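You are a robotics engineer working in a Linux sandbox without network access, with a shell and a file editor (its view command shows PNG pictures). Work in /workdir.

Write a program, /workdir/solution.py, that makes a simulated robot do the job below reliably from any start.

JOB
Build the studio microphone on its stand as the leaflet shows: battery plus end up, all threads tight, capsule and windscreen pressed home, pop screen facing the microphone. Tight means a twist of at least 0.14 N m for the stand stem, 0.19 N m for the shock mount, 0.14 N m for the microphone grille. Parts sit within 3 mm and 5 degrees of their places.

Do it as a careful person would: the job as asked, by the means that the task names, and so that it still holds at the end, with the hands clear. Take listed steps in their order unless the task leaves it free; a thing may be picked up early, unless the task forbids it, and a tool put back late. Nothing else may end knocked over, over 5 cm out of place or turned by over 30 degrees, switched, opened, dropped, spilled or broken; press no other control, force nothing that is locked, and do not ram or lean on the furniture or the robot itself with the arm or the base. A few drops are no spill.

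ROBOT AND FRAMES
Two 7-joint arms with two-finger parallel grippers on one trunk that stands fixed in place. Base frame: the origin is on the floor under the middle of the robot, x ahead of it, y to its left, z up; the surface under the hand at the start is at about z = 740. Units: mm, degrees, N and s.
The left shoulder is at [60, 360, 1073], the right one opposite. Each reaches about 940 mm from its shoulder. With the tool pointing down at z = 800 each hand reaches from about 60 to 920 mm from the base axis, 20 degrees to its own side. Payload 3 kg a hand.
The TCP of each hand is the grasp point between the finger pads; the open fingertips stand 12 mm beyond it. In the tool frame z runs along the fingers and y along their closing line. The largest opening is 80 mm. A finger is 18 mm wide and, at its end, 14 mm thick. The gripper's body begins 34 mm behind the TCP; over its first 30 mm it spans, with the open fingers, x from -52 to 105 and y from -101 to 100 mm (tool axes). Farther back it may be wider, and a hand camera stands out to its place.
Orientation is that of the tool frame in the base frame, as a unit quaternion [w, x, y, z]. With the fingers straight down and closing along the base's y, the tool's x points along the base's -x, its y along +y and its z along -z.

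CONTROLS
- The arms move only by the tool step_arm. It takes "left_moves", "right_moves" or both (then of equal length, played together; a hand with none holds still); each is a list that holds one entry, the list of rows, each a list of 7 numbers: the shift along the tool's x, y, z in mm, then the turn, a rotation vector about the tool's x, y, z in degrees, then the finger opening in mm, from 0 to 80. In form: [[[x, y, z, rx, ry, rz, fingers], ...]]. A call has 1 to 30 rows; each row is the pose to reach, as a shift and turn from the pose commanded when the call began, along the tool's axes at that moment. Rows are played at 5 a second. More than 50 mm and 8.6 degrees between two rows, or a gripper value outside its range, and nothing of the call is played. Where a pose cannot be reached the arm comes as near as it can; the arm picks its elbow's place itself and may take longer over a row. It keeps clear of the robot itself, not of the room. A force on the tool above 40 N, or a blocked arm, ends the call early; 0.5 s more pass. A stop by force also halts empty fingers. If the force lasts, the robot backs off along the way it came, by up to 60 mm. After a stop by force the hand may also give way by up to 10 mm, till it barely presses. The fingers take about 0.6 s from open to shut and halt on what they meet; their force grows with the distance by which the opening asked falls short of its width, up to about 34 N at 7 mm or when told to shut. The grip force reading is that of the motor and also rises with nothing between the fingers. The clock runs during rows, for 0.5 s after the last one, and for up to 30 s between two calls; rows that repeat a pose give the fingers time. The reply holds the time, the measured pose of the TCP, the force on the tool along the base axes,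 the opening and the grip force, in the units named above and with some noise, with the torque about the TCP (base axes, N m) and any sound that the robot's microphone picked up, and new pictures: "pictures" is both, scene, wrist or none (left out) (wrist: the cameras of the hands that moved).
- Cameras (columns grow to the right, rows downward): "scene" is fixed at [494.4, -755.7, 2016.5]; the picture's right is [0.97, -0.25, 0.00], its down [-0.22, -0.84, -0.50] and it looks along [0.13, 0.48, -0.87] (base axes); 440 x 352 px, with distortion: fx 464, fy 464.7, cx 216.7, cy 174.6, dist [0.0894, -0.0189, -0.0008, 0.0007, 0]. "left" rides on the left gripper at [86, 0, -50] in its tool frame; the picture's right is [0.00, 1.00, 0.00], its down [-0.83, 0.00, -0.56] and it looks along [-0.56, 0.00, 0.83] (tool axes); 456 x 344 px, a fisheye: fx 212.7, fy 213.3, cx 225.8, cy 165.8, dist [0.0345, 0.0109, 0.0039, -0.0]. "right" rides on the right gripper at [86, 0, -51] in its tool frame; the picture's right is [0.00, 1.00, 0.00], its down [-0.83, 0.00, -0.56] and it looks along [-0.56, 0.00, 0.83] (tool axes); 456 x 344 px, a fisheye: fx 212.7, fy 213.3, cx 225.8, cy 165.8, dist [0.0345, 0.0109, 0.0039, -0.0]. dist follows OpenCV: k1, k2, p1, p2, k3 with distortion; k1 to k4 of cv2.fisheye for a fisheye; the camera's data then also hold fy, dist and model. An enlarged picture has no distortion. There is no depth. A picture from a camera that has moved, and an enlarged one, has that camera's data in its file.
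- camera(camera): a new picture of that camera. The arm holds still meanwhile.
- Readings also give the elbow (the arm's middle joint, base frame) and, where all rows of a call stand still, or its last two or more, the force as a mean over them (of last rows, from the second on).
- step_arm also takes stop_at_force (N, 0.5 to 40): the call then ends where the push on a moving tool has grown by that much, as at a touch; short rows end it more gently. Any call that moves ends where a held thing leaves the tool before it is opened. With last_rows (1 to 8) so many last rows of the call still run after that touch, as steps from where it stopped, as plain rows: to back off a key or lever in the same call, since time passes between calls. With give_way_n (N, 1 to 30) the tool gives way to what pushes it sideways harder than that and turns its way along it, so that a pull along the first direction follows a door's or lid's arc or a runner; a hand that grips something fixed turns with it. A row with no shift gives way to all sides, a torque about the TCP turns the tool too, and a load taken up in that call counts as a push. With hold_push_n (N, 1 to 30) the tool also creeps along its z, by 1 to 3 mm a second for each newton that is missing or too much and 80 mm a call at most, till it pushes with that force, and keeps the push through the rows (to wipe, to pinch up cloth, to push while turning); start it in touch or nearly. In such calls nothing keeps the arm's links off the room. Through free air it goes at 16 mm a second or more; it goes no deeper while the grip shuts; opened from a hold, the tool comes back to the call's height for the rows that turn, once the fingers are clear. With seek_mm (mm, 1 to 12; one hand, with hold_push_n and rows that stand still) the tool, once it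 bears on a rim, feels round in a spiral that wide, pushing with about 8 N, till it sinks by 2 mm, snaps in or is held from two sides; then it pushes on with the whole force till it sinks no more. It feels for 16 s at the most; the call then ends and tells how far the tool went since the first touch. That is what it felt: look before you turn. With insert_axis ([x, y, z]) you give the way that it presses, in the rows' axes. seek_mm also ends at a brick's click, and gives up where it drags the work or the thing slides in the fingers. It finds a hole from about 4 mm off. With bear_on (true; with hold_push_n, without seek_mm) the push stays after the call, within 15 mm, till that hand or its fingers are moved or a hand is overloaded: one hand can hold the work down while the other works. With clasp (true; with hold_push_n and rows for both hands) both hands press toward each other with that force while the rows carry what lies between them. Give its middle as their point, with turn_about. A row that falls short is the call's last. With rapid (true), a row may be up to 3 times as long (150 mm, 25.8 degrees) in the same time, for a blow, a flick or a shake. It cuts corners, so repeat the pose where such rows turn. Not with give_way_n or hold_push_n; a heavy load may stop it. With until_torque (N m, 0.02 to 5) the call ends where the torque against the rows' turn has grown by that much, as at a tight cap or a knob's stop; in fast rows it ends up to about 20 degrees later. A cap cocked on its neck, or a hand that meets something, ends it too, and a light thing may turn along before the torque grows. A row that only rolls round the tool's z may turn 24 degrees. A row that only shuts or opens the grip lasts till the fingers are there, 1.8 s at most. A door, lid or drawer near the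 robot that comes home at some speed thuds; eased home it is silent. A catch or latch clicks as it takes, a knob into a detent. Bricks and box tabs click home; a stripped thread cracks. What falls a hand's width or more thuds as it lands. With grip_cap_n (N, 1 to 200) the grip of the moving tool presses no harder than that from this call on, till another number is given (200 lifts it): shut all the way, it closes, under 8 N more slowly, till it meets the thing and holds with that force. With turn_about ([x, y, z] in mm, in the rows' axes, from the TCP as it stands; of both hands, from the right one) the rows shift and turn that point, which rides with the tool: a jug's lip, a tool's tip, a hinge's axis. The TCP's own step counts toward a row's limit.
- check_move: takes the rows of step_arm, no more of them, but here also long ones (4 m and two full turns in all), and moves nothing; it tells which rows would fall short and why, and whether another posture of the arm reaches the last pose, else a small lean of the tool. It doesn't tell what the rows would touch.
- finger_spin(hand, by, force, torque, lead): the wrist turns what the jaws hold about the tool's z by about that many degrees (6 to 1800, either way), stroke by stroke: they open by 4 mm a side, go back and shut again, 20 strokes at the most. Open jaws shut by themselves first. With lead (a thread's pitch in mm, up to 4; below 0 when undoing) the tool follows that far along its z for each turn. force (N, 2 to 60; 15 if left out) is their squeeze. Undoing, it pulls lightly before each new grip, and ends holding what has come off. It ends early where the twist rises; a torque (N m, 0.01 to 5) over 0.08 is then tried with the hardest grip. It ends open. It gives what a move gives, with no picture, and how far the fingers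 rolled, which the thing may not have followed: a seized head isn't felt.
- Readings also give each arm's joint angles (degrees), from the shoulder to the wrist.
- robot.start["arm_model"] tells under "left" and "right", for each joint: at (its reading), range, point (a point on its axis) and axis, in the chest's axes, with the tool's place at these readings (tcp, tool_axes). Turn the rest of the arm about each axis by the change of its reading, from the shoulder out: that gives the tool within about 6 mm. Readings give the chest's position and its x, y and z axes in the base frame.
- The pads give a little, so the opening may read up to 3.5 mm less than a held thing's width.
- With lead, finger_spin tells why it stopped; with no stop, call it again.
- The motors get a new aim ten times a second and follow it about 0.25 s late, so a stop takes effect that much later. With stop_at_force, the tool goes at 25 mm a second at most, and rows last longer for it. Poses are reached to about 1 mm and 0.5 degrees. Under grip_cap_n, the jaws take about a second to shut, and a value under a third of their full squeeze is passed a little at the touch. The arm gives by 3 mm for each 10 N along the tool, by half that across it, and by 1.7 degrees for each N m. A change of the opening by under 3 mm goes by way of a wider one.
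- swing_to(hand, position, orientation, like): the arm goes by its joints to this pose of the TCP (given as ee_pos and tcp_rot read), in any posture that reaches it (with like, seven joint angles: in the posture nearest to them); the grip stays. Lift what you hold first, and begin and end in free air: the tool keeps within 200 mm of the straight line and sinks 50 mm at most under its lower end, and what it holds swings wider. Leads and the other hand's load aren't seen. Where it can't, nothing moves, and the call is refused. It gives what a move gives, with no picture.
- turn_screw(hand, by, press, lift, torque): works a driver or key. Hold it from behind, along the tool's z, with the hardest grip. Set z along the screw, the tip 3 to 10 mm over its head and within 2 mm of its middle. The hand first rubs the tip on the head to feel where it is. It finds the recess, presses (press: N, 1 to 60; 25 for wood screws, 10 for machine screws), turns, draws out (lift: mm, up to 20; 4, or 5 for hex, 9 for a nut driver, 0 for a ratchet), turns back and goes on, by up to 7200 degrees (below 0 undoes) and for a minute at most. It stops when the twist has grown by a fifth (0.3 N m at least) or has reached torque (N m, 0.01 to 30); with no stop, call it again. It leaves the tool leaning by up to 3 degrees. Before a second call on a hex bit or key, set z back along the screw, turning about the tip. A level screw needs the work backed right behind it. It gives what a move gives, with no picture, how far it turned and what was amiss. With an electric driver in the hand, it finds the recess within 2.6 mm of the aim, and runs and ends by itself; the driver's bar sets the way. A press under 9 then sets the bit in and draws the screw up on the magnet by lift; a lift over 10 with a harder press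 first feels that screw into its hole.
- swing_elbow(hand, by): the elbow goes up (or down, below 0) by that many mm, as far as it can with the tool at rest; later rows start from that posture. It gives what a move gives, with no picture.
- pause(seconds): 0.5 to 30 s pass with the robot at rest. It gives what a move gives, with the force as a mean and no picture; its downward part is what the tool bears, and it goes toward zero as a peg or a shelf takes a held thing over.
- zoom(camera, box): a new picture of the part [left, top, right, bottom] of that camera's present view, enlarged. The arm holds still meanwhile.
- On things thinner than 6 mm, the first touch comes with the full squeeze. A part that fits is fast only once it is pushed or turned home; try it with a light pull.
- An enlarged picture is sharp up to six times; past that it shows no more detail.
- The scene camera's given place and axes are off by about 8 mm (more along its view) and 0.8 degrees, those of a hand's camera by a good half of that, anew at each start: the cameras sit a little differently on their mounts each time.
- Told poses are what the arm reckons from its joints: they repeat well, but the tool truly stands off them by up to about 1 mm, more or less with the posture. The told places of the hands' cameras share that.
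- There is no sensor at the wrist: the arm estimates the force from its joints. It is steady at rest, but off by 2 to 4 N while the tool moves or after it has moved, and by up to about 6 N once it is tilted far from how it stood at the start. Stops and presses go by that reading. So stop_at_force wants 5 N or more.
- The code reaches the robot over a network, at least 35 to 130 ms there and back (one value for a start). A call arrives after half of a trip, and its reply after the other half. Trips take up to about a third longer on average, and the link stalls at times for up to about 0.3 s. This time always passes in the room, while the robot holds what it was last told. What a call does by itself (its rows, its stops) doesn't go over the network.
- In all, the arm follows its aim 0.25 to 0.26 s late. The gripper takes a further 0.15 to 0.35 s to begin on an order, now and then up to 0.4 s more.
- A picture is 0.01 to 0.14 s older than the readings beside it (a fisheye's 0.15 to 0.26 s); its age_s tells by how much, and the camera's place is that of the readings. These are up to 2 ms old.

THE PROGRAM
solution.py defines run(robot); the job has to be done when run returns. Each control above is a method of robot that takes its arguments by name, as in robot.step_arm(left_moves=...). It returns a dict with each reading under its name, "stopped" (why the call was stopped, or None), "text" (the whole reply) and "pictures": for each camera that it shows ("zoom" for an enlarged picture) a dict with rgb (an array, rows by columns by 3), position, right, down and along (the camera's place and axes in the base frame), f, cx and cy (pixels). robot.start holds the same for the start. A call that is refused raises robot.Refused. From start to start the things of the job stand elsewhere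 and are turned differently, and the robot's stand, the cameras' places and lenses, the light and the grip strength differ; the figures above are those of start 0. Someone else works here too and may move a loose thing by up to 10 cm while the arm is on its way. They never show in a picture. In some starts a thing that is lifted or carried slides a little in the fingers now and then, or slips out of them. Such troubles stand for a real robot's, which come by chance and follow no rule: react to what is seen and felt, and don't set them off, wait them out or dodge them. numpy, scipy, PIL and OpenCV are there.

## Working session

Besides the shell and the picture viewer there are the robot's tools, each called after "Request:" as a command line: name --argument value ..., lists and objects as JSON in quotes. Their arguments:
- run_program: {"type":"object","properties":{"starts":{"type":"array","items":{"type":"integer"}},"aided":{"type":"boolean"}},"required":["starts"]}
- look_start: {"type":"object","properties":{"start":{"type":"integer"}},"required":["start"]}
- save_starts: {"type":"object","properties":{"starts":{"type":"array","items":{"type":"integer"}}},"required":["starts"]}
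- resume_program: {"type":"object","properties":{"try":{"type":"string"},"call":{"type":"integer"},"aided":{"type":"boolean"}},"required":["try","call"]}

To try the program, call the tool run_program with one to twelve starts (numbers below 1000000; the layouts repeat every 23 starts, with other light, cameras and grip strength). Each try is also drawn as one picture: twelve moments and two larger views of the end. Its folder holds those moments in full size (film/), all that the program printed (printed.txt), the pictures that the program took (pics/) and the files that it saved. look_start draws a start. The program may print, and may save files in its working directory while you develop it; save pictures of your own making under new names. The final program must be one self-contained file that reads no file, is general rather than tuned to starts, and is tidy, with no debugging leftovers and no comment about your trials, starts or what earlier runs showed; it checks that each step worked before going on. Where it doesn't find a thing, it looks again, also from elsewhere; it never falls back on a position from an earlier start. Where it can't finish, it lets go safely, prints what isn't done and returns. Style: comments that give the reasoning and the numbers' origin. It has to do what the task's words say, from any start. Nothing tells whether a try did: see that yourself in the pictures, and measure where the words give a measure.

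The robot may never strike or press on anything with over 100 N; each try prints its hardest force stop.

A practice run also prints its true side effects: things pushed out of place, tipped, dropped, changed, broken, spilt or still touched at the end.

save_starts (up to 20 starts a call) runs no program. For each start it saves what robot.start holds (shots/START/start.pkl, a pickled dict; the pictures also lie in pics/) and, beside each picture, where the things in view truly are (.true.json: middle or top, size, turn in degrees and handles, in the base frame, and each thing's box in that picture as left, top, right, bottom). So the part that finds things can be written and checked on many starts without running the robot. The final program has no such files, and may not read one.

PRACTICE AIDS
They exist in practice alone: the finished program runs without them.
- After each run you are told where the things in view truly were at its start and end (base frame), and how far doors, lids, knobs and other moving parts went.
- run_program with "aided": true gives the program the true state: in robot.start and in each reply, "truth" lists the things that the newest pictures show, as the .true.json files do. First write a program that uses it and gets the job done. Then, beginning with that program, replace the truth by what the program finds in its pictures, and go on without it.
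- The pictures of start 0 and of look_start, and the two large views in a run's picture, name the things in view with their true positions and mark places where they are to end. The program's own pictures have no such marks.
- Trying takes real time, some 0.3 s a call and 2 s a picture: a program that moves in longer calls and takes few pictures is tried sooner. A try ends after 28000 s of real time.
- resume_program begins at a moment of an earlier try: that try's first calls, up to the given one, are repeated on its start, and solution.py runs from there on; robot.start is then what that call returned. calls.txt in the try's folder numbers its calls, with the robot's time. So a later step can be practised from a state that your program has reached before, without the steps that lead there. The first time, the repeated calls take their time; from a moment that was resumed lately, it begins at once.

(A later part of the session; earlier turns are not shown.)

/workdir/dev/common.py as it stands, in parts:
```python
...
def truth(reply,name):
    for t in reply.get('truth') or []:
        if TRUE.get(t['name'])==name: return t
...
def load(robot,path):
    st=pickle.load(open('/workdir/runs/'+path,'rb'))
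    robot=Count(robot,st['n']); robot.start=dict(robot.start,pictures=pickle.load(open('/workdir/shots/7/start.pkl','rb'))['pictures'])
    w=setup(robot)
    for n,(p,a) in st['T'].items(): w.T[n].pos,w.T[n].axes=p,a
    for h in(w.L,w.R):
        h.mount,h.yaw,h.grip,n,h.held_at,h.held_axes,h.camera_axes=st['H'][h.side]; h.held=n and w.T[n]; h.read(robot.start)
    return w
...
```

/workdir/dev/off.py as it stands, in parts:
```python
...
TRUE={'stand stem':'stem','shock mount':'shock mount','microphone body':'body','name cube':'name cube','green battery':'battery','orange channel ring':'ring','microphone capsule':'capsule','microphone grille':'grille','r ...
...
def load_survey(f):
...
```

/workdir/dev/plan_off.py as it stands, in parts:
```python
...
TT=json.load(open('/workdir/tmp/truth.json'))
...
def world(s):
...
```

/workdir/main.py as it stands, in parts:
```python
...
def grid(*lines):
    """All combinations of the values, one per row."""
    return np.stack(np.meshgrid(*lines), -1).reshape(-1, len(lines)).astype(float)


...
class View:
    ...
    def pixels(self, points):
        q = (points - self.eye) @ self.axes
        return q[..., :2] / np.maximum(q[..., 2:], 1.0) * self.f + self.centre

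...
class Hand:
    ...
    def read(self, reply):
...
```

```bash
cd /workdir; cat src/c_hand.py src/d_plan.py
```

```text
# ---------------------------------------------------------------- the hands

CAMERA_AT = np.array([86.0, 0.0, -50.0])    # in the tool frame, from the task
CAMERA_PITCH = 56.0                         # it looks this far below level with the tool upright
# From the robot's arm model: the links, the way from the TCP back to the wrist's last bend,
# and that bend's offset from the tool's axis.
UPPER_ARM, FOREARM, TOOL_LENGTH, WRIST_OFFSET = 326.6, 392.8, 207.0, 88.0
ARM_RADIUS = 70.0


def attitude(yaw, tilt):
    """Tool axes with the closing line level: the camera looks along the bearing `yaw`, and the
    fingers lean that way by `tilt` from straight down (below 0 they lean back at the camera)."""
    return rot(yaw * UP) @ rot([0, -tilt, 0]) * [-1, 1, -1]


def backed(pose, back, up=0.0):
    """The pose drawn back along the fingers, and raised."""
    return pose + [*(up * UP - back * attitude(*pose[3:])[:, 2]), 0, 0]


class Hand:
    """One arm. A pose is five numbers: the TCP's x, y, z, then yaw and tilt."""

    def __init__(self, robot, side):
        self.robot, self.side = robot, side
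        self.outward = 1 if side == "left" else -1
        self.shoulder = np.add(robot.start["chest position"],
                               robot.start["arm_model"][side]["point"][0])
        self.mount = np.zeros(6)        # correction of the camera's told place and axes
        self.table_tint = self.held = self.other = None
        self.read(robot.start)
        self.grip = min(self.width, 80.0)
        start = robot.start["pictures"][side]
        self.lens = start["f"], np.array([start["cx"], start["cy"]]), start["dist"][0]
        self.picture_size = np.array(start["rgb"].shape[1::-1])
        self.camera_axes = self.axes.T @ np.array([start[k] for k in ("right", "down", "along")]).T

    def pose_of(self, pos, axes):
        """The pose with these axes. Its yaw is the one within the range of the last joint,
        which goes 209 degrees inward from the arm's own direction and 119 outward."""
        yaw, middle = bearing(axes[:, 1]) - 90, bearing(pos - self.shoulder) - 45 * self.outward
        tilt = np.degrees(np.arctan2(axes[:, 2] @ level(yaw), -axes[2, 2]))
        return np.array([*pos, middle + wrap(yaw - middle), tilt])

    def posture(self, pose):
        """The arm at this pose with its elbow up: how awkward that is (inf: out of reach), and
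        the middles of balls that cover its wrist and forearm."""
        x, _, z = attitude(*pose[3:]).T
        flange, elbow = pose[:3] - TOOL_LENGTH * z, self.shoulder + 200 * UP
        for _ in range(3):
            offset = unit(elbow - flange - (elbow - flange) @ z * z)
            wrist = flange + WRIST_OFFSET * offset
            span, way = length(wrist - self.shoulder), unit(wrist - self.shoulder)
            along = min((span ** 2 + UPPER_ARM ** 2 - FOREARM ** 2) / (2 * span), UPPER_ARM)
            elbow = (self.shoulder + along * way
                     + np.sqrt(UPPER_ARM ** 2 - along ** 2) * unit(UP - way[2] * way))
        bend = np.degrees(np.arctan2((elbow - wrist) @ offset, (wrist - elbow) @ z))
        turn = (pose[3] - bearing(pose[:3] - self.shoulder)) * self.outward
        roll = np.degrees(np.arctan2(np.cross(x, offset) @ z, x @ offset)) * self.outward
        roll = turn + wrap(roll - turn)
        balls = [flange, *np.linspace(wrist, elbow, 6)]
        if bend < 25:
            # The robot avoids a straight wrist by rolling it to either side.
            balls += [flange + side * WRIST_OFFSET * np.cross(offset, z) for side in (-1, 1)]
        if span > UPPER_ARM + FOREARM - 2 or not -197 < roll < 107 or not 0 < bend < 170:
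            return np.inf, np.array(balls)
        return (abs(pose[4]) / 2 + abs(roll) / 10 + max(0, span - 705) + max(0, 30 - bend),
                np.array(balls))

    def read(self, reply):
        self.reply = reply
        self.pos = np.array(reply[self.side + "_ee_pos"], float)
        self.axes = Rotation.from_quat(np.roll(reply[self.side + "_tcp_rot"], -1)).as_matrix()
        self.pose = self.pose_of(self.pos, self.axes)
        self.width = reply[self.side + "_width"]
        self.joints = reply[self.side + "_joint angles"]
        self.twist = reply[self.side + "_torque"][2]
        if self.held:
            self.held.put(self.pos + self.axes @ self.held_at, self.axes @ self.held_axes)

    def hold(self, thing):
        """From now on the thing rides with the tool, as it stands now."""
        self.held = thing
        self.held_at = (thing.pos - self.pos) @ self.axes
        self.held_axes = self.axes.T @ thing.axes

    def call(self, control, **arguments):
        reply = getattr(self.robot, control)(**arguments)
        for hand in (self, self.other):
            hand.read(reply)
        if self.held and self.width < self.held_width - 4:
            lost, self.held = self.held, None
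            lost.pos = None
            raise Setback(f"the {lost.name} slipped out of the fingers")
        return reply

    def step(self, rows, **options):
        """Plays rows of shifts and turns with the present grip. Returns why it was stopped."""
        rows = [[float(v) for v in (*row, self.grip)] for row in rows]
        return self.call("step_arm", **{self.side + "_moves": [rows]}, **options)["stopped"]

    def rows(self, poses):
        return [(*(pose[:3] - self.pos) @ self.axes, *rotvec(self.axes.T @ attitude(*pose[3:])))
                for pose in poses]

    def move(self, *poses, step=35.0, rest=0, **options):
        """Goes in straight lines through the poses, `step` mm a row, and rests some rows.
        Returns why it was stopped."""
        path = [self.pose]
        for pose in poses:
            way = pose - path[-1]
            count = max(length(way[:3]) / step, length(way[3:]) / 7.5)
            path += list(np.linspace(path[-1], pose, int(count) + 2)[1:])
        path = path[1:] + path[-1:] * rest
        for first in range(0, len(path), 30):
            stopped = self.step(self.rows(path[first:first + 30]), **options)
            if stopped:
                return stopped
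        return None

    def go(self, *poses, within=1.5, **options):
        """A move through free air, which has to arrive."""
        for path in (poses, poses[-1:]):
            stopped = self.move(*path, rest=1, **options)
            if stopped:
                raise Setback(f"the {self.side} hand was stopped: {stopped}")
            if length((self.pose - poses[-1]) * [1, 1, 1, 0.7, 0.7]) < within:
                return
        if length(self.pose - poses[-1]) > 2 * within:
            raise Setback(f"the {self.side} hand falls short of its goal")

    def fingers(self, opening, **options):
        self.grip = float(np.clip(opening, 0, 80))
        self.step([np.zeros(6)], **options)

    def close(self, width, squeeze):
        """Shuts the fingers on something this wide; the pads give by up to 3.5 mm."""
        self.fingers(0, grip_cap_n=squeeze)
        self.held_width = self.width
        if not width - 4.5 < self.width < width + 3:
            raise Setback(f"the fingers shut to {self.width} mm, not {width}")

    def gripper(self):
        thing = Thing("gripper", gripper_shapes(round(self.width)))
        thing.put(self.pos, self.axes)
        return thing

    def zoom(self, point, radius):
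        """An enlarged picture of what lies within `radius` of the point."""
        f, centre, k1 = self.lens
        q = ((point - self.pos) @ self.axes - CAMERA_AT) @ self.camera_axes
        angle = np.arctan2(length(q[:2]), q[2])
        middle = centre + f * angle * (1 + k1 * angle ** 2) * unit(q[:2])
        # Six times is all the detail that there is; past 130 pixels the corners stretch badly.
        half = np.clip(f * np.arctan(radius / length(q)), self.picture_size[0] / 12, 130)
        middle = np.clip(middle, half, self.picture_size - half)
        box = [float(v) for v in (*(middle - half), *(middle + half))]
        picture = self.robot.zoom(camera=self.side, box=box)["pictures"]["zoom"]
        return View(picture, self, [self.gripper(), self.other.gripper()])


# ---------------------------------------------------------------- planning

APPROACH = 50.0         # a hand comes and leaves along its fingers for this far
# A hold in the part's own frame, with the fingers' opening on the way there.
Grasp = namedtuple("Grasp", "cost width opening tcp axes")
# `turn` is the part's symmetry that is used; `foot` the height at which the part is let go.
Plan = namedtuple("Plan", "cost hand grasp turn pick place foot")


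@functools.cache
def grasps(part):
    """Every way to hold the part with enough of it between the pads and none at the palm."""
    found = []
    for grip in part.grips:
        for height, tilt, side, aside in itertools.product(
                grip.heights, (0, 12, 25, 35, 45, 55, 65, 90, 115, 135), (1, -1), (0, 5, 9, 11.5)):
            facing = rot(grip.phase * UP)
            axes = facing @ attitude(0, side * tilt)
            tcp = height * UP - grip.back * axes[:, 2] - side * aside * facing[:, 0]
            overlap = 0 if aside else 18
            if grip.band:
                # The pads are 18 mm square and reach 12 mm beyond the TCP.
                axis = (np.arange(*grip.band)[:, None] * UP - tcp) @ axes
                overlap = (np.abs(axis[:, ::2] - [0, 3]) < 9).all(1).sum()
            if overlap < 6 or (tilt == 0 and side < 0) or (tilt < 30 and aside > 5):
                continue
            local, shapes = (part.own_skin - tcp) @ axes, gripper_shapes(round(grip.width) + 2)
            room = np.array([shape.distance(local).min() for shape in shapes])
            if room[:6].min() > 3 and room[6:].min() > 0:
                cost = aside + max(0, 14 - overlap) / 2 + 2 * grip.heights.index(height)
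                found += [Grasp(cost + extra, grip.width, round(grip.width) + gap, tcp, axes)
                          for gap, extra in ((14, 0), (8, 12))]
    return found


@functools.cache
def gripper_points(opening):
    return np.vstack([shape.skin(40) for shape in gripper_shapes(opening)])


class Planner:
    """Chooses hands, holds and ways that keep clear of everything."""

    def __init__(self, hands, things, stack):
        self.hands, self.things, self.stack = hands, things, stack
        self.area, self.walls = None, []

    def fence_in(self):
        """What stands round the kit is not known, so the hands keep within 75 mm of the kit's
        own area: up to 160 mm high at the sides, and 270, the leaflet's top, at the back."""
        spread = np.vstack([thing.skin()[:, :2] for thing in self.things if thing.pos is not None])
        self.area = low, high = spread.min(0), spread.max(0)
        self.walls = [Block((high[0] + 75, -2000, 0), (2000, 2000, TABLE + 270)),
                      Block((low[0], high[1] + 75, 0), (2000, 2000, TABLE + 160)),
                      Block((low[0], -2000, 0), (2000, low[1] - 75, TABLE + 160))]

    def obstacles(self, *but):
        return np.vstack([thing.skin() for thing in self.things
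                          if thing not in but and thing.pos is not None])

    def room(self, hand, pose, opening, obstacles):
        """How far the arm at this pose stays from everything, less a margin: 1.5 mm for the
        fingers, whose place is measured, 5 mm for the hand's body, 10 for the arm."""
        axes, balls = attitude(*pose[3:]), hand.posture(pose)[1]
        outline = gripper_points(opening) @ axes.T + pose[:3]
        margin = np.where(gripper_points(opening)[:, 2] > -30, 1.0, 5.0)
        room = min((outline[:, 2] - margin).min(), balls[:, 2].min() - ARM_RADIUS - 10) - TABLE
        if room < 0:
            return room
        room = 40.0
        for wall in self.walls:
            room = min(room, wall.distance(outline).min(), wall.distance(balls).min() - ARM_RADIUS)
        local = (obstacles - pose[:3]) @ axes
        local = local[(np.abs(local - [25, 0, -100]) < [110, 135, 145]).all(1)]
        for shape, margin in zip(gripper_shapes(opening), [5] * 6 + [1.5] * 4):
            room = min(room, shape.distance(local).min(initial=50) - margin)
        for ball in balls[balls[:, 2] < TABLE + 350]:
            room = min(room, length(obstacles - ball).min() - ARM_RADIUS - 10)
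        return room

    def risk(self, hand, pose, grasp, mate, obstacles):
        """The cost of being close to things at a hold, coming open and leaving shut, or the
        other way round: inf where the arm would touch. Being close to the mate costs nothing."""
        least, shut = np.inf, round(grasp.width)
        for back, up, opening in ((0, 0, grasp.opening), (0, 0, shut), (25, 0, grasp.opening),
                                  (APPROACH, 0, grasp.opening), (0, 25, shut), (0, 60, shut),
                                  (APPROACH, 50, grasp.opening), (0, 110, shut)):
            least = min(least, self.room(hand, backed(pose, back, up), opening, obstacles))
            if least < 0 or self.room(hand, backed(pose, back, up), opening, mate) < 0:
                return np.inf
        return 25 / (1 + least / 4)

    @staticmethod
    def stances(hand, part, grasp, pos, axes):
        """The reachable poses for this hold on the part at this place, as (cost, turn, pose)."""
        found = []
        for turn in np.arange(0, 360, part.period or 15):
            turned = axes @ rot(turn * UP)
            tool = turned @ grasp.axes
            if abs(tool[2, 1]) < 0.1 and tool[2, 2] < -0.3:
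                pose = hand.pose_of(pos + turned @ grasp.tcp, tool)
                found.append((hand.posture(pose)[0], turn, pose))
        return [stance for stance in found if stance[0] < np.inf]

    @staticmethod
    def watch_pose(hand, point):
        """Where a hand looks at a point of the stand from its own side, clear of the other
        hand and 270 mm over the table."""
        yaw, eye_height = -50 * hand.outward, max(point[2] + 130, TABLE + 300)
        tilt = CAMERA_PITCH - 10 - np.degrees(np.arctan2(eye_height - point[2], 380))
        eye = np.array([*(point - 380 * level(yaw))[:2], eye_height])
        return np.array([*(eye - attitude(yaw, tilt) @ CAMERA_AT), yaw, tilt])

    def watch_cost(self, hand, pose):
        """Two cameras measure best when they look square to each other, and a camera that is
        tipped forward sees only the top of what its hand holds."""
        watch = self.watch_pose(hand.other, pose[:3])
        if length(hand.posture(pose)[1] - watch[:3]).min() < 240:
            return np.inf
        return 25 * abs(level(pose[3]) @ level(watch[3])) + (90 if pose[4] < -1 else 0)

    def transfer(self, part, pos, axes, final, limit=np.inf):
        """The cheapest plan under `limit` that takes the part to this place, or None."""
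        options, slides = [], np.arange(0, part.slide + 1, 2) if final else [0]
        for grasp, hand in itertools.product(grasps(part), self.hands):
            picks = self.stances(hand, part, grasp, part.pos, part.axes)
            places = self.stances(hand, part, grasp, pos, axes) if picks else []
            places = [(cost + (self.watch_cost(hand, pose) if final else 0), turn, pose)
                      for cost, turn, pose in places]
            if places:
                picks, places = (sorted(s, key=lambda s: s[0]) for s in (picks, places))
                options.append((grasp.cost + picks[0][0] + places[0][0], grasp, hand, picks, places))
        around, best = (part.mate.skin(), self.obstacles(part, part.mate)), None

        def cheapest(hand, grasp, stances, lifts, limit):
            found = np.inf, None, None
            for cost, turn, pose in stances:
                if cost >= min(limit, found[0]):
                    break
                for lift in lifts:
                    total = cost + lift / 2 + self.risk(hand, backed(pose, 0, lift), grasp, *around)
                    if total < np.inf:
                        found = min(found, (total, turn, backed(pose, 0, lift)), key=lambda f: f[0])
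                        break
            return found

        for least, grasp, hand, picks, places in sorted(options, key=lambda option: option[0]):
            if least >= limit:
                break
            pick = cheapest(hand, grasp, picks, [0], limit - grasp.cost - places[0][0])
            if pick[0] == np.inf:
                continue
            place = cheapest(hand, grasp, places, slides, limit - grasp.cost - pick[0])
            if grasp.cost + pick[0] + place[0] < limit:
                limit = grasp.cost + pick[0] + place[0]
                best = Plan(limit, hand, grasp, pick[1], pick[2], place[2],
                            place[2][2] - (axes @ grasp.tcp)[2])
        return best

    def free_spots(self, part):
        """Spots on the table well away from other things and near both arms, best first."""
        low, high = self.area
        spots = grid(np.arange(low[0] + 30, high[0], 15), np.arange(low[1], high[1], 15), [TABLE])
        others = [t for t in self.things if t is not part and t.pos is not None]
        free = np.min([length((spots - t.middle)[:, :2]) - t.size for t in others], axis=0)
        near = np.sort([length((spots - hand.shoulder)[:, :2]) for hand in self.hands], axis=0)
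        merit = np.minimum(free, 100) - np.maximum(near[1] - 740, 0) / 4 - np.abs(near[0] - 620) / 8
        merit[free < part.size + 10] = -np.inf
        for _ in range(8):
            spot = spots[merit.argmax()]
            if merit.max() > -np.inf:
                yield spot
            merit[length(spots - spot) < 70] = -np.inf

    def next_move(self, part, pos, axes):
        """How to get the part to its place: (plan, True), or (plan, False) that only moves it
        to a spot from where it can be taken better."""
        direct = self.transfer(part, pos, axes, True)
        limit, best = (direct.cost if direct else np.inf) - 70, (direct, True)
        now = part.pos, part.axes
        # A slender part would not stay standing, so it is laid down.
        leans = (0, 90) if part.height < 8 * length(part.own_skin[part.own_skin[:, 2] < 1, :2]).max() \
            else (90,)
        for spot, lean in itertools.product(list(self.free_spots(part)), leans):
            if limit < 60 or (not best[1] and lean == leans[0] and limit < 200):
                break
            offset, tipped = part.rest(lean)
            for hand in self.hands[:2 if lean else 1]:
                # A lying part is best picked up with its foot away from the arm.
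                facing = rot((bearing(spot - hand.shoulder) + 180 if lean else 0) * UP)
                rest = spot + facing @ offset, facing @ tipped
                first = self.transfer(part, *rest, False, limit - 30)
                if first:
                    part.put(*rest)
                    second = self.transfer(part, pos, axes, True, limit - first.cost)
                    part.put(*now)
                    if second:
                        limit, best = first.cost + second.cost, (first, False)
        if not best[0]:
            raise Setback(f"no hand can take the {part.name} where it is")
        return best

    def lift_needed(self, hand, pose):
        """By how much this pose must be raised to pass 20 mm over everything. Loose things get
        a berth of 100 mm, since someone may have moved them that far."""
        axes = attitude(*pose[3:])
        points = gripper_points(round(hand.width))
        if hand.held:
            load = thin(hand.held.own_skin, 150) @ hand.held_axes.T + hand.held_at
            points = np.vstack([points, load])
        balls = hand.posture(pose)[1]
        radii = np.r_[np.zeros(len(points)), np.full(len(balls), ARM_RADIUS)]
        points = np.vstack([points @ axes.T + pose[:3], balls])
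        lowest, tops = points[:, 2] - radii, np.full(len(points), TABLE)
        for thing in self.things:
            if thing.pos is not None and thing is not hand.held:
                skin = thing.skin() - thing.middle * [1, 1, 0]
                berth = length(skin[:, :2]).max() + (35 if thing in self.stack else 100)
                near = length((points - thing.middle)[:, :2]) < berth + radii
                tops[near] = np.maximum(tops[near], skin[:, 2].max())
        for wall in self.walls:
            near = (np.abs(points - wall.at)[:, :2] < wall.half[:2] + radii[:, None]).all(1)
            tops[near] = np.maximum(tops[near], 2 * wall.half[2] - 20)
        return (tops + 20 - lowest).max()

    def route(self, hand, goal):
        """Poses that go up, across and down to the goal. A load is kept as low as it can be."""
        way = goal - hand.pose
        path = np.linspace(hand.pose, goal, int(max(length(way[:2]) / 30, length(way[3:]) / 7)) + 2)
        needed = np.array([pose[2] + self.lift_needed(hand, pose) for pose in path])
        if not hand.held:
            needed = np.maximum(needed + 10, path[:, 2])
        needed = np.r_[max(needed[0], hand.pos[2]), needed, max(needed[-1], goal[2])]
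        # One rise and one descent, each a step early or late, since the arm cuts corners.
        path[:, 2] = np.minimum(np.maximum.accumulate(needed)[2:],
                                np.maximum.accumulate(needed[::-1])[::-1][:-2])
        return [*path, goal]

    def stroke(self, hand, part):
        """The longest free turn of an upright hand round the part: its first and last yaw."""
        tcp, obstacles = part.point(part.thread.height), self.obstacles(part)
        opening, best, run = round(part.grips[0].width) + 12, [], []
        for yaw in bearing(tcp - hand.shoulder) + np.arange(96, -97, -6):
            pose = np.array([*tcp, yaw, 0])
            free = hand.posture(pose)[0] < np.inf and self.room(
                hand, backed(pose, 0, part.seat - part.stop), opening, obstacles) > 3
            run = run + [yaw] if free else []
            best = max(best, run, key=len)
        if len(best) < 6:
            raise Setback(f"there is no room to turn the {part.name}")
        return best[0], best[-1]

    def steadying(self, hand, body):
        """A level pose that takes the body between the name cube and the ring, camera down."""
        obstacles, options = self.obstacles(body), []
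        for yaw in -hand.outward * np.arange(10, 150, 5):
            pose = np.array([*(body.point(79.5) - 3 * level(yaw)), yaw, 90])
            room = min(self.room(hand, backed(pose, back, up), 50, obstacles)
                       for back, up in ((0, 0), (40, 0), (80, 0), (80, 50)))
            if room > 0:
                options.append((hand.posture(pose)[0] + abs(abs(yaw) - 75) / 3 + 25 / (1 + room / 4),
                                pose))
        cost, pose = min(options, key=lambda option: option[0], default=(np.inf, None))
        if cost == np.inf:
            raise Setback(f"the {hand.side} hand can't hold the body")
        return pose
```

```bash
cd /workdir; cat dev/plan_off.py dev/off.py; cat dev/common.py
```

```text
exec(open('/workdir/dev/off.py').read())
TT=json.load(open('/workdir/tmp/truth.json'))
class RB: start=pickle.load(open('/workdir/shots/7/start.pkl','rb'))
def world(s):
    L,R=Hand(RB,'left'),Hand(RB,'right'); L.other,R.other=R,L
    base,stand,parts=make_kit(); O=[base,stand,*parts]; N={t.name:t for t in O}
    for ss in (s,s+23):
        for k,t in TT.get(str(ss),{}).items():
            if k in TRUE: N[TRUE[k]].put([*t['centre'][:2],t['foot_top_z'][0]],rot((t['yaw']+(90 if TRUE[k]=='base' else 0))*UP))
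    if stand.pos is None and parts[9].pos is not None: stand.put(parts[9].pos-parts[9].axes@[*HOLDER,9],parts[9].axes)
    P=Planner((L,R),O,[base]); P.fence_in()
    return P,base,stand,parts
def place(base,part,h): return base.pos+base.axes@[*part.at,h], base.axes@rot((90 if part.period==180 else 0)*UP)
def ps(p): return '%s %3.0f pick y%.0f t%.0f  place y%.0f t%.0f  tcp %s op %d'%(p.hand.side[0],p.cost,*p.pick[3:],*p.place[3:],p.grasp.tcp.round().astype(int)[::2],p.grasp.opening-p.grasp.width)
if __name__=='__main__':
  for s in map(int,sys.argv[1:]):
    P,base,stand,parts=world(s); print('== layout',s,base.pos,[t.name for t in parts if t.pos is None])
    for part in parts:
        pos,axes=place(base,part,part.stop); t0=time.time()
        try:
            if part.pos is not None:
                p,final=P.next_move(part,pos,axes); D=length((part.pos-p.hand.shoulder)[:2])
                print('  %-11s'%part.name,'' if final else 'RELAY to %s'%p.place[:2].round(),ps(p),'D%.0f'%D,'slide %.0f'%(p.foot-pos[2]) if final and part.slide else '','%.1fs'%(time.time()-t0),flush=True)
        except Setback as e: print('  FAIL',part.name,e,part.pos,'%.1fs'%(time.time()-t0))
        part.put(pos,axes); P.stack.append(part)
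        if part.thread:
            h=min(P.hands,key=lambda h:length(part.pos-h.shoulder))
            try: print('     arc',h.side[0],np.round(P.stroke(h,part)),P.steadying(h.other,parts[2]).round() if part.name=='grille' else '')
            except Setback as e: print('  FAIL',e)
        part.put(*place(base,part,part.seat))
"""offline helpers"""
import pickle,glob,json,time,sys
exec(open('/workdir/main.py').read())
TRUE={'stand stem':'stem','shock mount':'shock mount','microphone body':'body','name cube':'name cube','green battery':'battery','orange channel ring':'ring','microphone capsule':'capsule','microphone grille':'grille','red windscreen':'windscreen','square post':'post','pop screen':'pop screen','microphone stand base':'base','microphone parts stand':'parts stand'}
class FH:
    def __init__(s,side,mount): s.side,s.mount=side,mount
def load_survey(f):
    d=pickle.load(open(f,'rb')); H={k:FH(k,m) for k,m in d['mount'].items()}; vs=[]
    for side,pic,gs in d['views']:
        v=View(pic,H[side],[])
        for p,a in gs:
            g=Thing('gripper',gripper_shapes(80)); g.put(p,a); v.grippers.append(g)
        vs.append(v)
    tr={TRUE[k]:(np.array([*t['centre'][:2],t['foot_top_z'][0]]),t['yaw']+(90 if TRUE[k]=='base' else 0)) for k,t in d['truth'].items() if k in TRUE}
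    for h,i in (('left',3),('right',10)):
        v=vs[i]; g=grid(np.arange(540,900,10),np.arange(-200,200,10),[740]); H[h].table_tint=np.median(sample(v.tints,v.pixels(g)),0)
    return vs,tr,H
def crop(v,things,others,P,r,size=400):
    c=v.pixels(P); h=r*v.scale(P); k=size/(2*h); M=np.array([[k,0,size/2-k*c[0]],[0,k,size/2-k*c[1]]])
    im=cv2.warpAffine(np.ascontiguousarray((255*(v.rgb[...,::-1]/255.)**.7).astype(np.uint8)),M,(size,size),flags=cv2.INTER_CUBIC)
    for t,col in zip(things,[(0,255,0),(0,0,255),(255,128,0),(0,255,255),(255,0,255)]*4):
        p=v.visible_edges([t],others)[0]
        for u in v.pixels(p): cv2.circle(im,tuple(int(x) for x in np.round((M@[*u,1])*8)),7,col,-1,cv2.LINE_AA,3)
    return np.ascontiguousarray(im[::-1,::-1])

# ---- dev helpers
import pickle
TRUE={'stand stem':'stem','shock mount':'shock mount','microphone body':'body','name cube':'name cube','green battery':'battery','orange channel ring':'ring','microphone capsule':'capsule','microphone grille':'grille','red windscreen':'windscreen','square post':'post','pop screen':'pop screen','microphone stand base':'base','microphone parts stand':'parts stand'}
def show(h,tag=''):
    r=h.reply
    extra=[l for l in r['text'].split('\n') if not l.startswith(('clock','left_','right_','chest')) and 'joints allow' not in l]
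    print(tag,h.side[0],'t',r['clock'],'p',r[h.side+'_ee_pos'],'yt %.1f %.1f'%(h.yaw,h.tilt),'F',r[h.side+'_force'],'Tz',r[h.side+'_torque'][2],'w',h.width,'gf',r[h.side+'_grasp_force'],'J',[round(j) for j in r[h.side+'_joint angles']],r['stopped'] or '',*extra)
def truth(reply,name):
    for t in reply.get('truth') or []:
        if TRUE.get(t['name'])==name: return t
def tshow(h,name):
    r=h.robot.camera(camera=h.side); t=truth(r,name)
    print('  true',name,t and {k:v for k,v in t.items() if k not in('name','size','box')})
_n=[0]
def draw(views,things,others,tag=''):
    ims=[]
    for v in views:
        im=np.ascontiguousarray((255*(v.rgb[...,::-1]/255.)**.7).astype(np.uint8))
        for t,col in zip(things,[(0,255,0),(0,0,255),(255,128,0),(0,255,255),(255,0,255)]*4):
            p,_=v.visible_edges(t,others)
            for u in v.pixels(p@t.axes.T+t.pos): cv2.circle(im,tuple(int(x) for x in np.round(u*8)),6,col,-1,cv2.LINE_AA,3)
        ims.append(np.ascontiguousarray(im[::-1,::-1]))
    im=np.hstack(ims); cv2.putText(im,tag,(3,30),0,.5,(0,255,255))
    _n[0]+=1; cv2.imwrite('fit_%03d.jpg'%_n[0],im)
    return im
class W: pass
def setup(robot,cal=True):
    w=W(); w.robot=robot
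    w.L,w.R=Hand(robot,'left'),Hand(robot,'right'); w.L.other,w.R.other=w.R,w.L
    w.T={n:Thing(n,s) for n,s in SHAPES.items()}
    return w
def from_truth(w,tr):
    for t in tr:
        n=TRUE.get(t['name'])
        if n: w.T[n].put([*t['centre'][:2],t['foot_top_z'][0]],rot((t['yaw']+(90 if n=='base' else 0))*UP))
def park(h): 
    h.move(np.array([*h.pos[:2],max(h.pos[2],1000),h.yaw,h.tilt]),np.array([450,380*h.outward,1050,0,0]))
def calibrate(w,h):
    b=w.T['base']; views=[]; pos=[]; p0=b.pos.copy()
    for dx,yaw,tilt in ((-40,0,0),(-40,-80,0),(-40,-160,0),(-110,0,25)):
        h.move(np.array([*(p0+[dx,40*h.outward,190]),yaw*h.outward,tilt]),rest=2)
        v=h.zoom(b.point(15),100); b.put(p0); s=Slack(b,(5,5,3)); sweep([v],s,[]); settle([v],[s],[]); views.append(v); pos.append(b.pos)
    b.put([*np.mean(pos,0)[:2],740])
    for v,p in zip(views,pos): v.shift=b.pos-p
    sup=settle(views,[Slack(b,(3,3,0),(0,0,1))],[],[.3]*len(views),h,reaches=(1.2,1.2,.7,.4,.3))
    print(h.side,h.mount.round(2),b.pos.round(2),round(b.yaw,2),np.round(sup,2))
def look(h,P,yaw,pitch,dist):
    d=level(yaw)*np.cos(np.radians(pitch))-UP*np.sin(np.radians(pitch)); tilt=max(0,56-pitch-10)
    return np.array([*(P-dist*d-attitude(yaw,tilt)@CAMERA_AT),yaw,tilt])
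def pick(w,h,n,height,yaw,tilt,width,cap=200,back=60,off=0):
    t=w.T[n]; O=list(w.T.values())
    g=np.array([*(t.point(height)+off*level(yaw)),yaw,tilt]); pre=g-[*(attitude(yaw,tilt)[:,2]*back),0,0]
    h.grip=min(80,width+16)
    top=max(930,h.pos[2])
    h.move(np.array([*h.pos[:2],top,h.yaw,h.tilt]),np.array([*pre[:2],max(930,pre[2]),yaw,tilt]),pre,rest=2)
    v=h.zoom(t.point(t.height/2),np.hypot(t.radius,t.height/2)+8); s=Slack(t,(2,2,.4)); p0=t.pos.copy(); sweep([v],s,O); sup=settle([v],[s],O)
    print(n,'seen',t.pos.round(2),(t.pos-p0).round(2),np.round(sup,2)); draw([v],[t],O,n)
    g=np.array([*(t.point(height)+off*level(yaw)),yaw,tilt]); h.move(g,step=15,rest=1); h.move(g,rest=1); show(h,'at')
    h.fingers(0,grip_cap_n=cap); show(h,'shut'); h.hold(t)
    h.move(h.pose+[0,0,60,0,0],step=15); show(h,'lifted')
def measure(w,h,t,tg,mate,obs=True,tag=''):
    """mate: point where part's foot is to meet the target"""
    O=list(w.T.values()); mid=t.point(t.height*.3); rad=max(np.hypot(t.radius,t.height*.6)+10,35)
    vs=[h.zoom(mid,rad)]+([h.other.zoom(mid,rad)] if obs else [])
    p0,a0,q0=t.pos.copy(),t.axes.copy(),tg.pos.copy()
    for views in ([vs[:1],vs] if obs else [vs]):
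        t.put(p0,a0); tg.put(q0)
        axes=rot(h.yaw*UP)
        s1=Slack(t,(1,.5,1),(.3,1,0),axes,h.pos); s2=Slack(tg,(.7,.7,.4))
        sup=settle(views,[s1,s2],O,[0,1.2][:len(views)],reaches=(2,1.2,.7,.4,.3))
        print(tag,len(views),'held',s1.change.round(2)[:5],'target',s2.change.round(2)[:3],'off',(t.pos-tg.pos-tg.axes@mate).round(2),np.round(sup,2),views[-1].shift.round(1))
    draw(vs,[t,tg],O,tag); h.hold(t)
    return tg.pos+tg.axes@mate-t.pos
def exact(h,pose):
    for i in range(3):
        h.move(pose,rest=1)
        e=h.pose-pose
        if np.abs(e[:2]).max()<.15: break
    print('  exact',i,e.round(2))
class Count:
    def __init__(s,robot,n=0): s._r=robot; s.n=n; s.start=robot.start; s.Refused=robot.Refused
    def __getattr__(s,k):
        f=getattr(s._r,k)
        def g(**kw):
            s.n+=1; r=f(**kw)
            side='right' if 'right_moves' in kw or 'right' in (kw.get('hand'),kw.get('camera')) else 'left'
            ex=[l for l in r['text'].split('\n') if not l.startswith(('clock','left_','right_','chest','stops so far')) and 'joints allow' not in l]
            with open('log.txt','a') as o:
                if side+'_ee_pos' in r: print(s.n,k,side[0],r['clock'],r[side+'_ee_pos'],'F',r[side+'_force'],'w',r[side+'_width'],[round(j) for j in r[side+'_joint angles']],'e%d'%r[side+'_elbow'][2],*ex,file=o)
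                else: print(s.n,k,*ex,file=o)
            return r
        return g
def save(w,tag):
    w.L.call('pause',seconds=.5)
    st={'n':w.robot.n,'T':{n:(t.pos,t.axes) for n,t in w.T.items()},'H':{h.side:(h.mount,h.yaw,h.grip,h.held and h.held.name,getattr(h,'held_at',None),getattr(h,'held_axes',None),h.camera_axes) for h in(w.L,w.R)}}
    pickle.dump(st,open('ck_%s.pkl'%tag,'wb')); print('CHECKPOINT',tag,w.robot.n)
def load(robot,path):
    st=pickle.load(open('/workdir/runs/'+path,'rb'))
    robot=Count(robot,st['n']); robot.start=dict(robot.start,pictures=pickle.load(open('/workdir/shots/7/start.pkl','rb'))['pictures'])
    w=setup(robot)
    for n,(p,a) in st['T'].items(): w.T[n].pos,w.T[n].axes=p,a
    for h in(w.L,w.R):
        h.mount,h.yaw,h.grip,n,h.held_at,h.held_axes,h.camera_axes=st['H'][h.side]; h.held=n and w.T[n]; h.read(robot.start)
    return w
def exact(h,pose):
    for i in range(3):
        h.move(pose+[0,0,3,0,0],pose,step=3.5,rest=1)
        e=h.pose-pose
        if np.abs(e[:2]).max()<.25: break
    print('  exact',i,e.round(2))
def hover(w,h,n,tg,mate,yaw,tilt,gap=3,obs=None):
    t=w.T[n]; S=tg.pos+tg.axes@mate
    if obs is not None: h.other.move(look(h.other,S+[0,0,15],obs,25,310))
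    rel=attitude(yaw,tilt)@h.held_at
    goal=np.array([*(S+[0,0,gap]-rel),yaw,tilt]); top=max(goal[2]+25,930-rel[2])
    top=min(top,goal[2]+25) if goal[2]>900 else top
    h.move(np.array([*h.pos[:2],max(top,h.pos[2]),h.yaw,h.tilt]),np.array([*goal[:2],top,yaw,tilt])); h.move(goal,rest=2); show(h,'hover')
    d=measure(w,h,t,tg,mate,obs is not None); exact(h,h.pose+[d[0],d[1],d[2]+gap,0,0])
    return h.pos[2]-(t.pos[2]-(tg.pos+tg.axes@mate)[2])
def sink(h,z0,depth,force=6,step=1.2):
    h.move(np.array([*h.pos[:2],z0-depth,h.yaw,h.tilt]),step=step,stop_at_force=force); print('  sunk %.1f'%(z0-h.pos[2]),'F',h.force,'stopped' if h.reply['stopped'] else '',h.pos, [l for l in h.reply['text'].split('\n') if 'ound' in l or 'lick' in l])
def extra(h): return [l[:110] for l in h.reply['text'].split('\n') if not l.startswith(('clock','left_','right_','chest')) and 'joints allow' not in l]
def stroke(h,deg,per,lead,**kw):
    n=int(np.ceil(abs(deg)/per)); y0=h.yaw
    rows=[[0,0,lead*deg/360*k/n,0,0,deg*k/n,h.grip] for k in range(1,n+1)]
    h.call('step_arm',**{h.side+'_moves':[rows]},**kw); return y0-h.yaw
def tz(h): return h.reply[h.side+'_torque'][2]
def yaws(h,*names):
    r=h.robot.camera(camera=h.other.side)
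    return [(t['yaw'],t['centre'][0],t['centre'][1],t['foot_top_z'][0],t['tilt']) if t else None for t in (truth(r,n) for n in names)]
def spin(h,width,y0,span,cap,n,*names):
    for i in range(n):
        h.fingers(width+10); h.move(np.array([*h.pos,y0,0])) if i==0 else stroke(h,h.yaw-y0,24,0)
        h.fingers(0,grip_cap_n=cap); t=tz(h); d=stroke(h,span,12,1.5,until_torque=.2)
        print('  stroke',i,'%d'%d,t,tz(h),h.force,h.width,yaws(h,*names) if i%3==0 or h.reply['stopped'] else '',extra(h))
        if h.reply['stopped']: break
def release(h,width,up=60):
    h.fingers(min(80,width+12)); h.held=None; h.move(h.pose+[0,0,up,0,0],step=20)
def back(h,d=150): h.move(h.pose+[*(-d*level(h.yaw)+[0,0,60]),0,0]); park(h)
def exact(h,pose):
    h.move(pose+[0,0,2,0,0],pose,step=3.5,rest=1); print('  exact',(h.pose-pose).round(2))
```

View /workdir/start0/pics/000_scene.png

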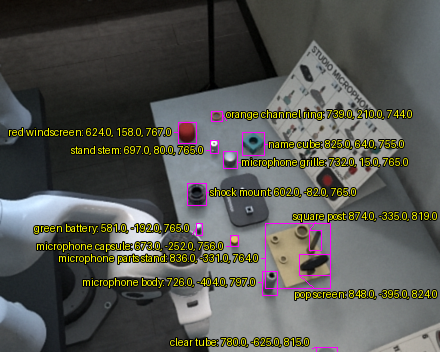

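```bash
cd /workdir; cat > tmp/chk.py <<'E'
exec(open('/workdir/dev/plan_off.py').read().split("if __name__")[0])
print([ (k,v) for k,v in TT['0'].items() if k not in TRUE][:4])
for s in range(23):
    P,base,stand,parts=world(s); lo,hi=P.area
    o={}
    for ss in (s,s+23): o.update({k:t for k,t in TT.get(str(ss),{}).items() if k not in TRUE})
    near=sorted(((lo[1]-(t['centre'][1]+max(t['size'][:2])/2),k,t['centre'],t['foot_top_z']) for k,t in o.items()),key=lambda a:a[0])[:2]
    print(s,base.pos[:2],lo.round(),hi.round(),'back gap',round(base.pos[0]+240-hi[0]),[(round(a[0]),a[1],a[3][1]) for a in near])
E
python3 tmp/chk.py
```

```text
[('brass collar', {'name': 'brass collar', 'centre': [680.0, -665.0, 749.0], 'size': [59.0, 59.0, 18.0], 'yaw': -90.0, 'tilt': 0, 'foot_top_z': [740.0, 758.0], 'box': [101, 174, 132, 203]}), ('clear tube', {'name': 'clear tube', 'centre': [780.0, -625.0, 815.0], 'size': [50.0, 50.0, 150.0], 'yaw': -90.0, 'tilt': 0, 'foot_top_z': [740.0, 889.0], 'box': [117, 211, 164, 291]}), ('striped drum', {'name': 'striped drum', 'centre': [785.0, -715.0, 799.0], 'size': [38.0, 38.0, 118.0], 'yaw': -90.0, 'tilt': 0, 'foot_top_z': [740.0, 858.0], 'box': [81, 211, 126, 266]}), ('top bush', {'name': 'top bush', 'centre': [680.0, -765.0, 748.0], 'size': [38.0, 38.0, 16.0], 'yaw': -90.0, 'tilt': 0, 'foot_top_z': [740.0, 756.0], 'box': [68, 178, 86, 196]})]
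0 [ 740. -125.] [ 574. -419.] [908. 227.] back gap 72 [(181, 'clear tube', 889.0), (217, 'brass collar', 758.0)]
1 [740.  25.] [ 556. -356.] [911. 401.] back gap 69 [(94, 'clear tube', 889.0), (130, 'brass collar', 758.0)]
2 [740.  25.] [ 549. -356.] [885. 428.] back gap 95 [(94, 'clear tube', 889.0), (130, 'brass collar', 758.0)]
3 [790.  75.] [ 610. -320.] [932. 520.] back gap 98 [(80, 'clear tube', 889.0), (115, 'brass collar', 758.0)]
4 [740.  75.] [ 577. -317.] [868. 482.] back gap 112 [(-677, 'microphone leaflet', 1005.0), (83, 'clear tube', 889.0)]
5 [740. -25.] [ 581. -410.] [878. 358.] back gap 102 [(90, 'clear tube', 889.0), (125, 'brass collar', 758.0)]
6 [740. -25.] [ 596. -356.] [855. 393.] back gap 125 []
7 [740.  75.] [ 548. -301.] [887. 445.] back gap 93 [(99, 'clear tube', 889.0), (134, 'brass collar', 758.0)]
8 [740. -25.] [ 557. -425.] [853. 399.] back gap 127 [(75, 'clear tube', 889.0), (110, 'brass collar', 758.0)]
9 [740.  25.] [ 562. -387.] [909. 403.] back gap 71 [(63, 'clear tube', 889.0), (99, 'brass collar', 758.0)]
10 [740.  75.] [ 574. -392.] [875. 398.] back gap 105 [(8, 'clear tube', 889.0), (44, 'brass collar', 758.0)]
11 [790.  25.] [ 599. -349.] [934. 449.] back gap 96 [(-742, 'microphone leaflet', 1005.0), (101, 'clear tube', 889.0)]
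12 [790.  25.] [ 614. -322.] [897. 388.] back gap 133 [(128, 'clear tube', 889.0), (164, 'brass collar', 758.0)]
13 [790.  25.] [ 629. -334.] [903. 398.] back gap 127 [(116, 'clear tube', 889.0)]
14 [790.  25.] [ 625. -347.] [932. 454.] back gap 98 [(103, 'clear tube', 889.0), (139, 'brass collar', 758.0)]
15 [740. 175.] [ 573. -201.] [886. 573.] back gap 94 [(99, 'clear tube', 889.0), (135, 'brass collar', 758.0)]
16 [740.  25.] [ 559. -362.] [851. 452.] back gap 129 [(88, 'clear tube', 889.0), (123, 'brass collar', 758.0)]
17 [740.  25.] [ 562. -369.] [915. 403.] back gap 65 [(81, 'clear tube', 889.0), (117, 'brass collar', 758.0)]
18 [740. -25.] [ 574. -374.] [855. 415.] back gap 125 [(126, 'clear tube', 889.0), (162, 'brass collar', 758.0)]
19 [740.  25.] [ 551. -303.] [915. 423.] back gap 65 [(147, 'clear tube', 889.0), (183, 'brass collar', 758.0)]
20 [740.  75.] [ 547. -299.] [866. 487.] back gap 114 [(101, 'clear tube', 889.0), (136, 'brass collar', 758.0)]
21 [740.  75.] [ 576. -317.] [866. 465.] back gap 114 [(83, 'clear tube', 889.0), (119, 'brass collar', 758.0)]
22 [740. -25.] [ 561. -349.] [918. 365.] back gap 62 [(151, 'clear tube', 889.0)]
```

```bash
cd /workdir; python3 - <<'E'
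import json
TT=json.load(open('tmp/truth.json'))
for s,d in TT.items():
    for k,t in d.items():
        if 'leaflet' in k: print(s,k,t['centre'],t['size'],t['yaw'],t['tilt'],t['foot_top_z'], d.get('microphone stand base',{}).get('centre'))
names=set(k for d in TT.values() for k in d); print(names)
for k,t in TT['10'].items(): print(k,t['centre'],t['size'],t['yaw'])
E
```

```text
4 microphone leaflet [1045.0, 150.0, 873.0] [420.0, 193.0, 265.0] -93.0 0 [740.0, 1005.0] [740.0, 75.0, 760.0]
27 microphone leaflet [1045.0, 150.0, 873.0] [420.0, 193.0, 265.0] -93.0 0 [740.0, 1005.0] [740.0, 75.0, 760.0]
34 microphone leaflet [1040.0, 183.0, 873.0] [420.0, 193.0, 265.0] -91.0 0 [740.0, 1005.0] [790.0, 25.0, 760.0]
{'striped drum', 'microphone body', 'orange channel ring', 'red windscreen', 'green battery', 'brass collar', 'shock mount', 'clear tube', 'microphone leaflet', 'square post', 'pop screen', 'microphone stand base', 'stand stem', 'name cube', 'top bush', 'microphone grille', 'microphone capsule', 'microphone parts stand'}
microphone body [652.0, -377.0, 797.0] [30.0, 30.0, 115.0] -166.0
name cube [830.0, 220.0, 755.0] [50.0, 50.0, 30.0] -21.0
green battery [868.0, -217.0, 765.0] [14.0, 14.0, 50.0] -4.0
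orange channel ring [591.0, 241.0, 744.0] [34.0, 34.0, 9.0] -85.0
square post [740.0, -196.0, 819.0] [10.0, 10.0, 140.0] -90.0
pop screen [710.0, -254.0, 824.0] [17.0, 80.0, 106.0] -90.0
stand stem [768.0, 362.0, 765.0] [22.0, 22.0, 51.0] -116.0
shock mount [672.0, 369.0, 765.0] [59.0, 59.0, 50.0] -133.0
microphone capsule [605.0, -27.0, 756.0] [23.0, 23.0, 32.0] -114.0
microphone grille [652.0, 271.0, 765.0] [42.0, 42.0, 50.0] -18.0
red windscreen [609.0, 72.0, 767.0] [57.0, 57.0, 54.0] -106.0
microphone stand base [740.0, 75.0, 760.0] [170.0, 120.0, 40.0] -90.0
microphone parts stand [703.0, -190.0, 764.0] [160.0, 135.0, 49.0] -90.0
brass collar [680.0, -465.0, 749.0] [59.0, 59.0, 18.0] -90.0
clear tube [780.0, -425.0, 815.0] [50.0, 50.0, 150.0] -90.0
top bush [680.0, -565.0, 748.0] [38.0, 38.0, 16.0] -90.0
```

```bash
cd /workdir; cat > tmp/leaf.py <<'E'
exec(open('/workdir/dev/off.py').read())
ims=[]
for f in sorted(glob.glob('runs/027_*/survey.pkl')):
    vs,tr,H=load_survey(f); v=vs[2]
    im=np.ascontiguousarray(v.rgb[...,::-1])
    for x,c in ((945,(0,255,0)),(1000,(0,0,255))):
        for u in v.pixels(grid([x],np.arange(-200,500,20),[740])): cv2.circle(im,tuple(int(a) for a in u),1,c,-1)
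    cv2.putText(im,str(int(f.split('start')[1].split('/')[0])%23),(5,40),0,.7,(0,255,255),2)
    ims.append(im[:230] if v.pixels(np.array([945,180,740.]))[1]<228 else im[-230:])
cv2.imwrite('tmp/m.png',np.vstack([np.hstack(ims[i:i+3]) for i in (0,3,6)]))
E
python3 tmp/leaf.py
```

```text
(no output)
```

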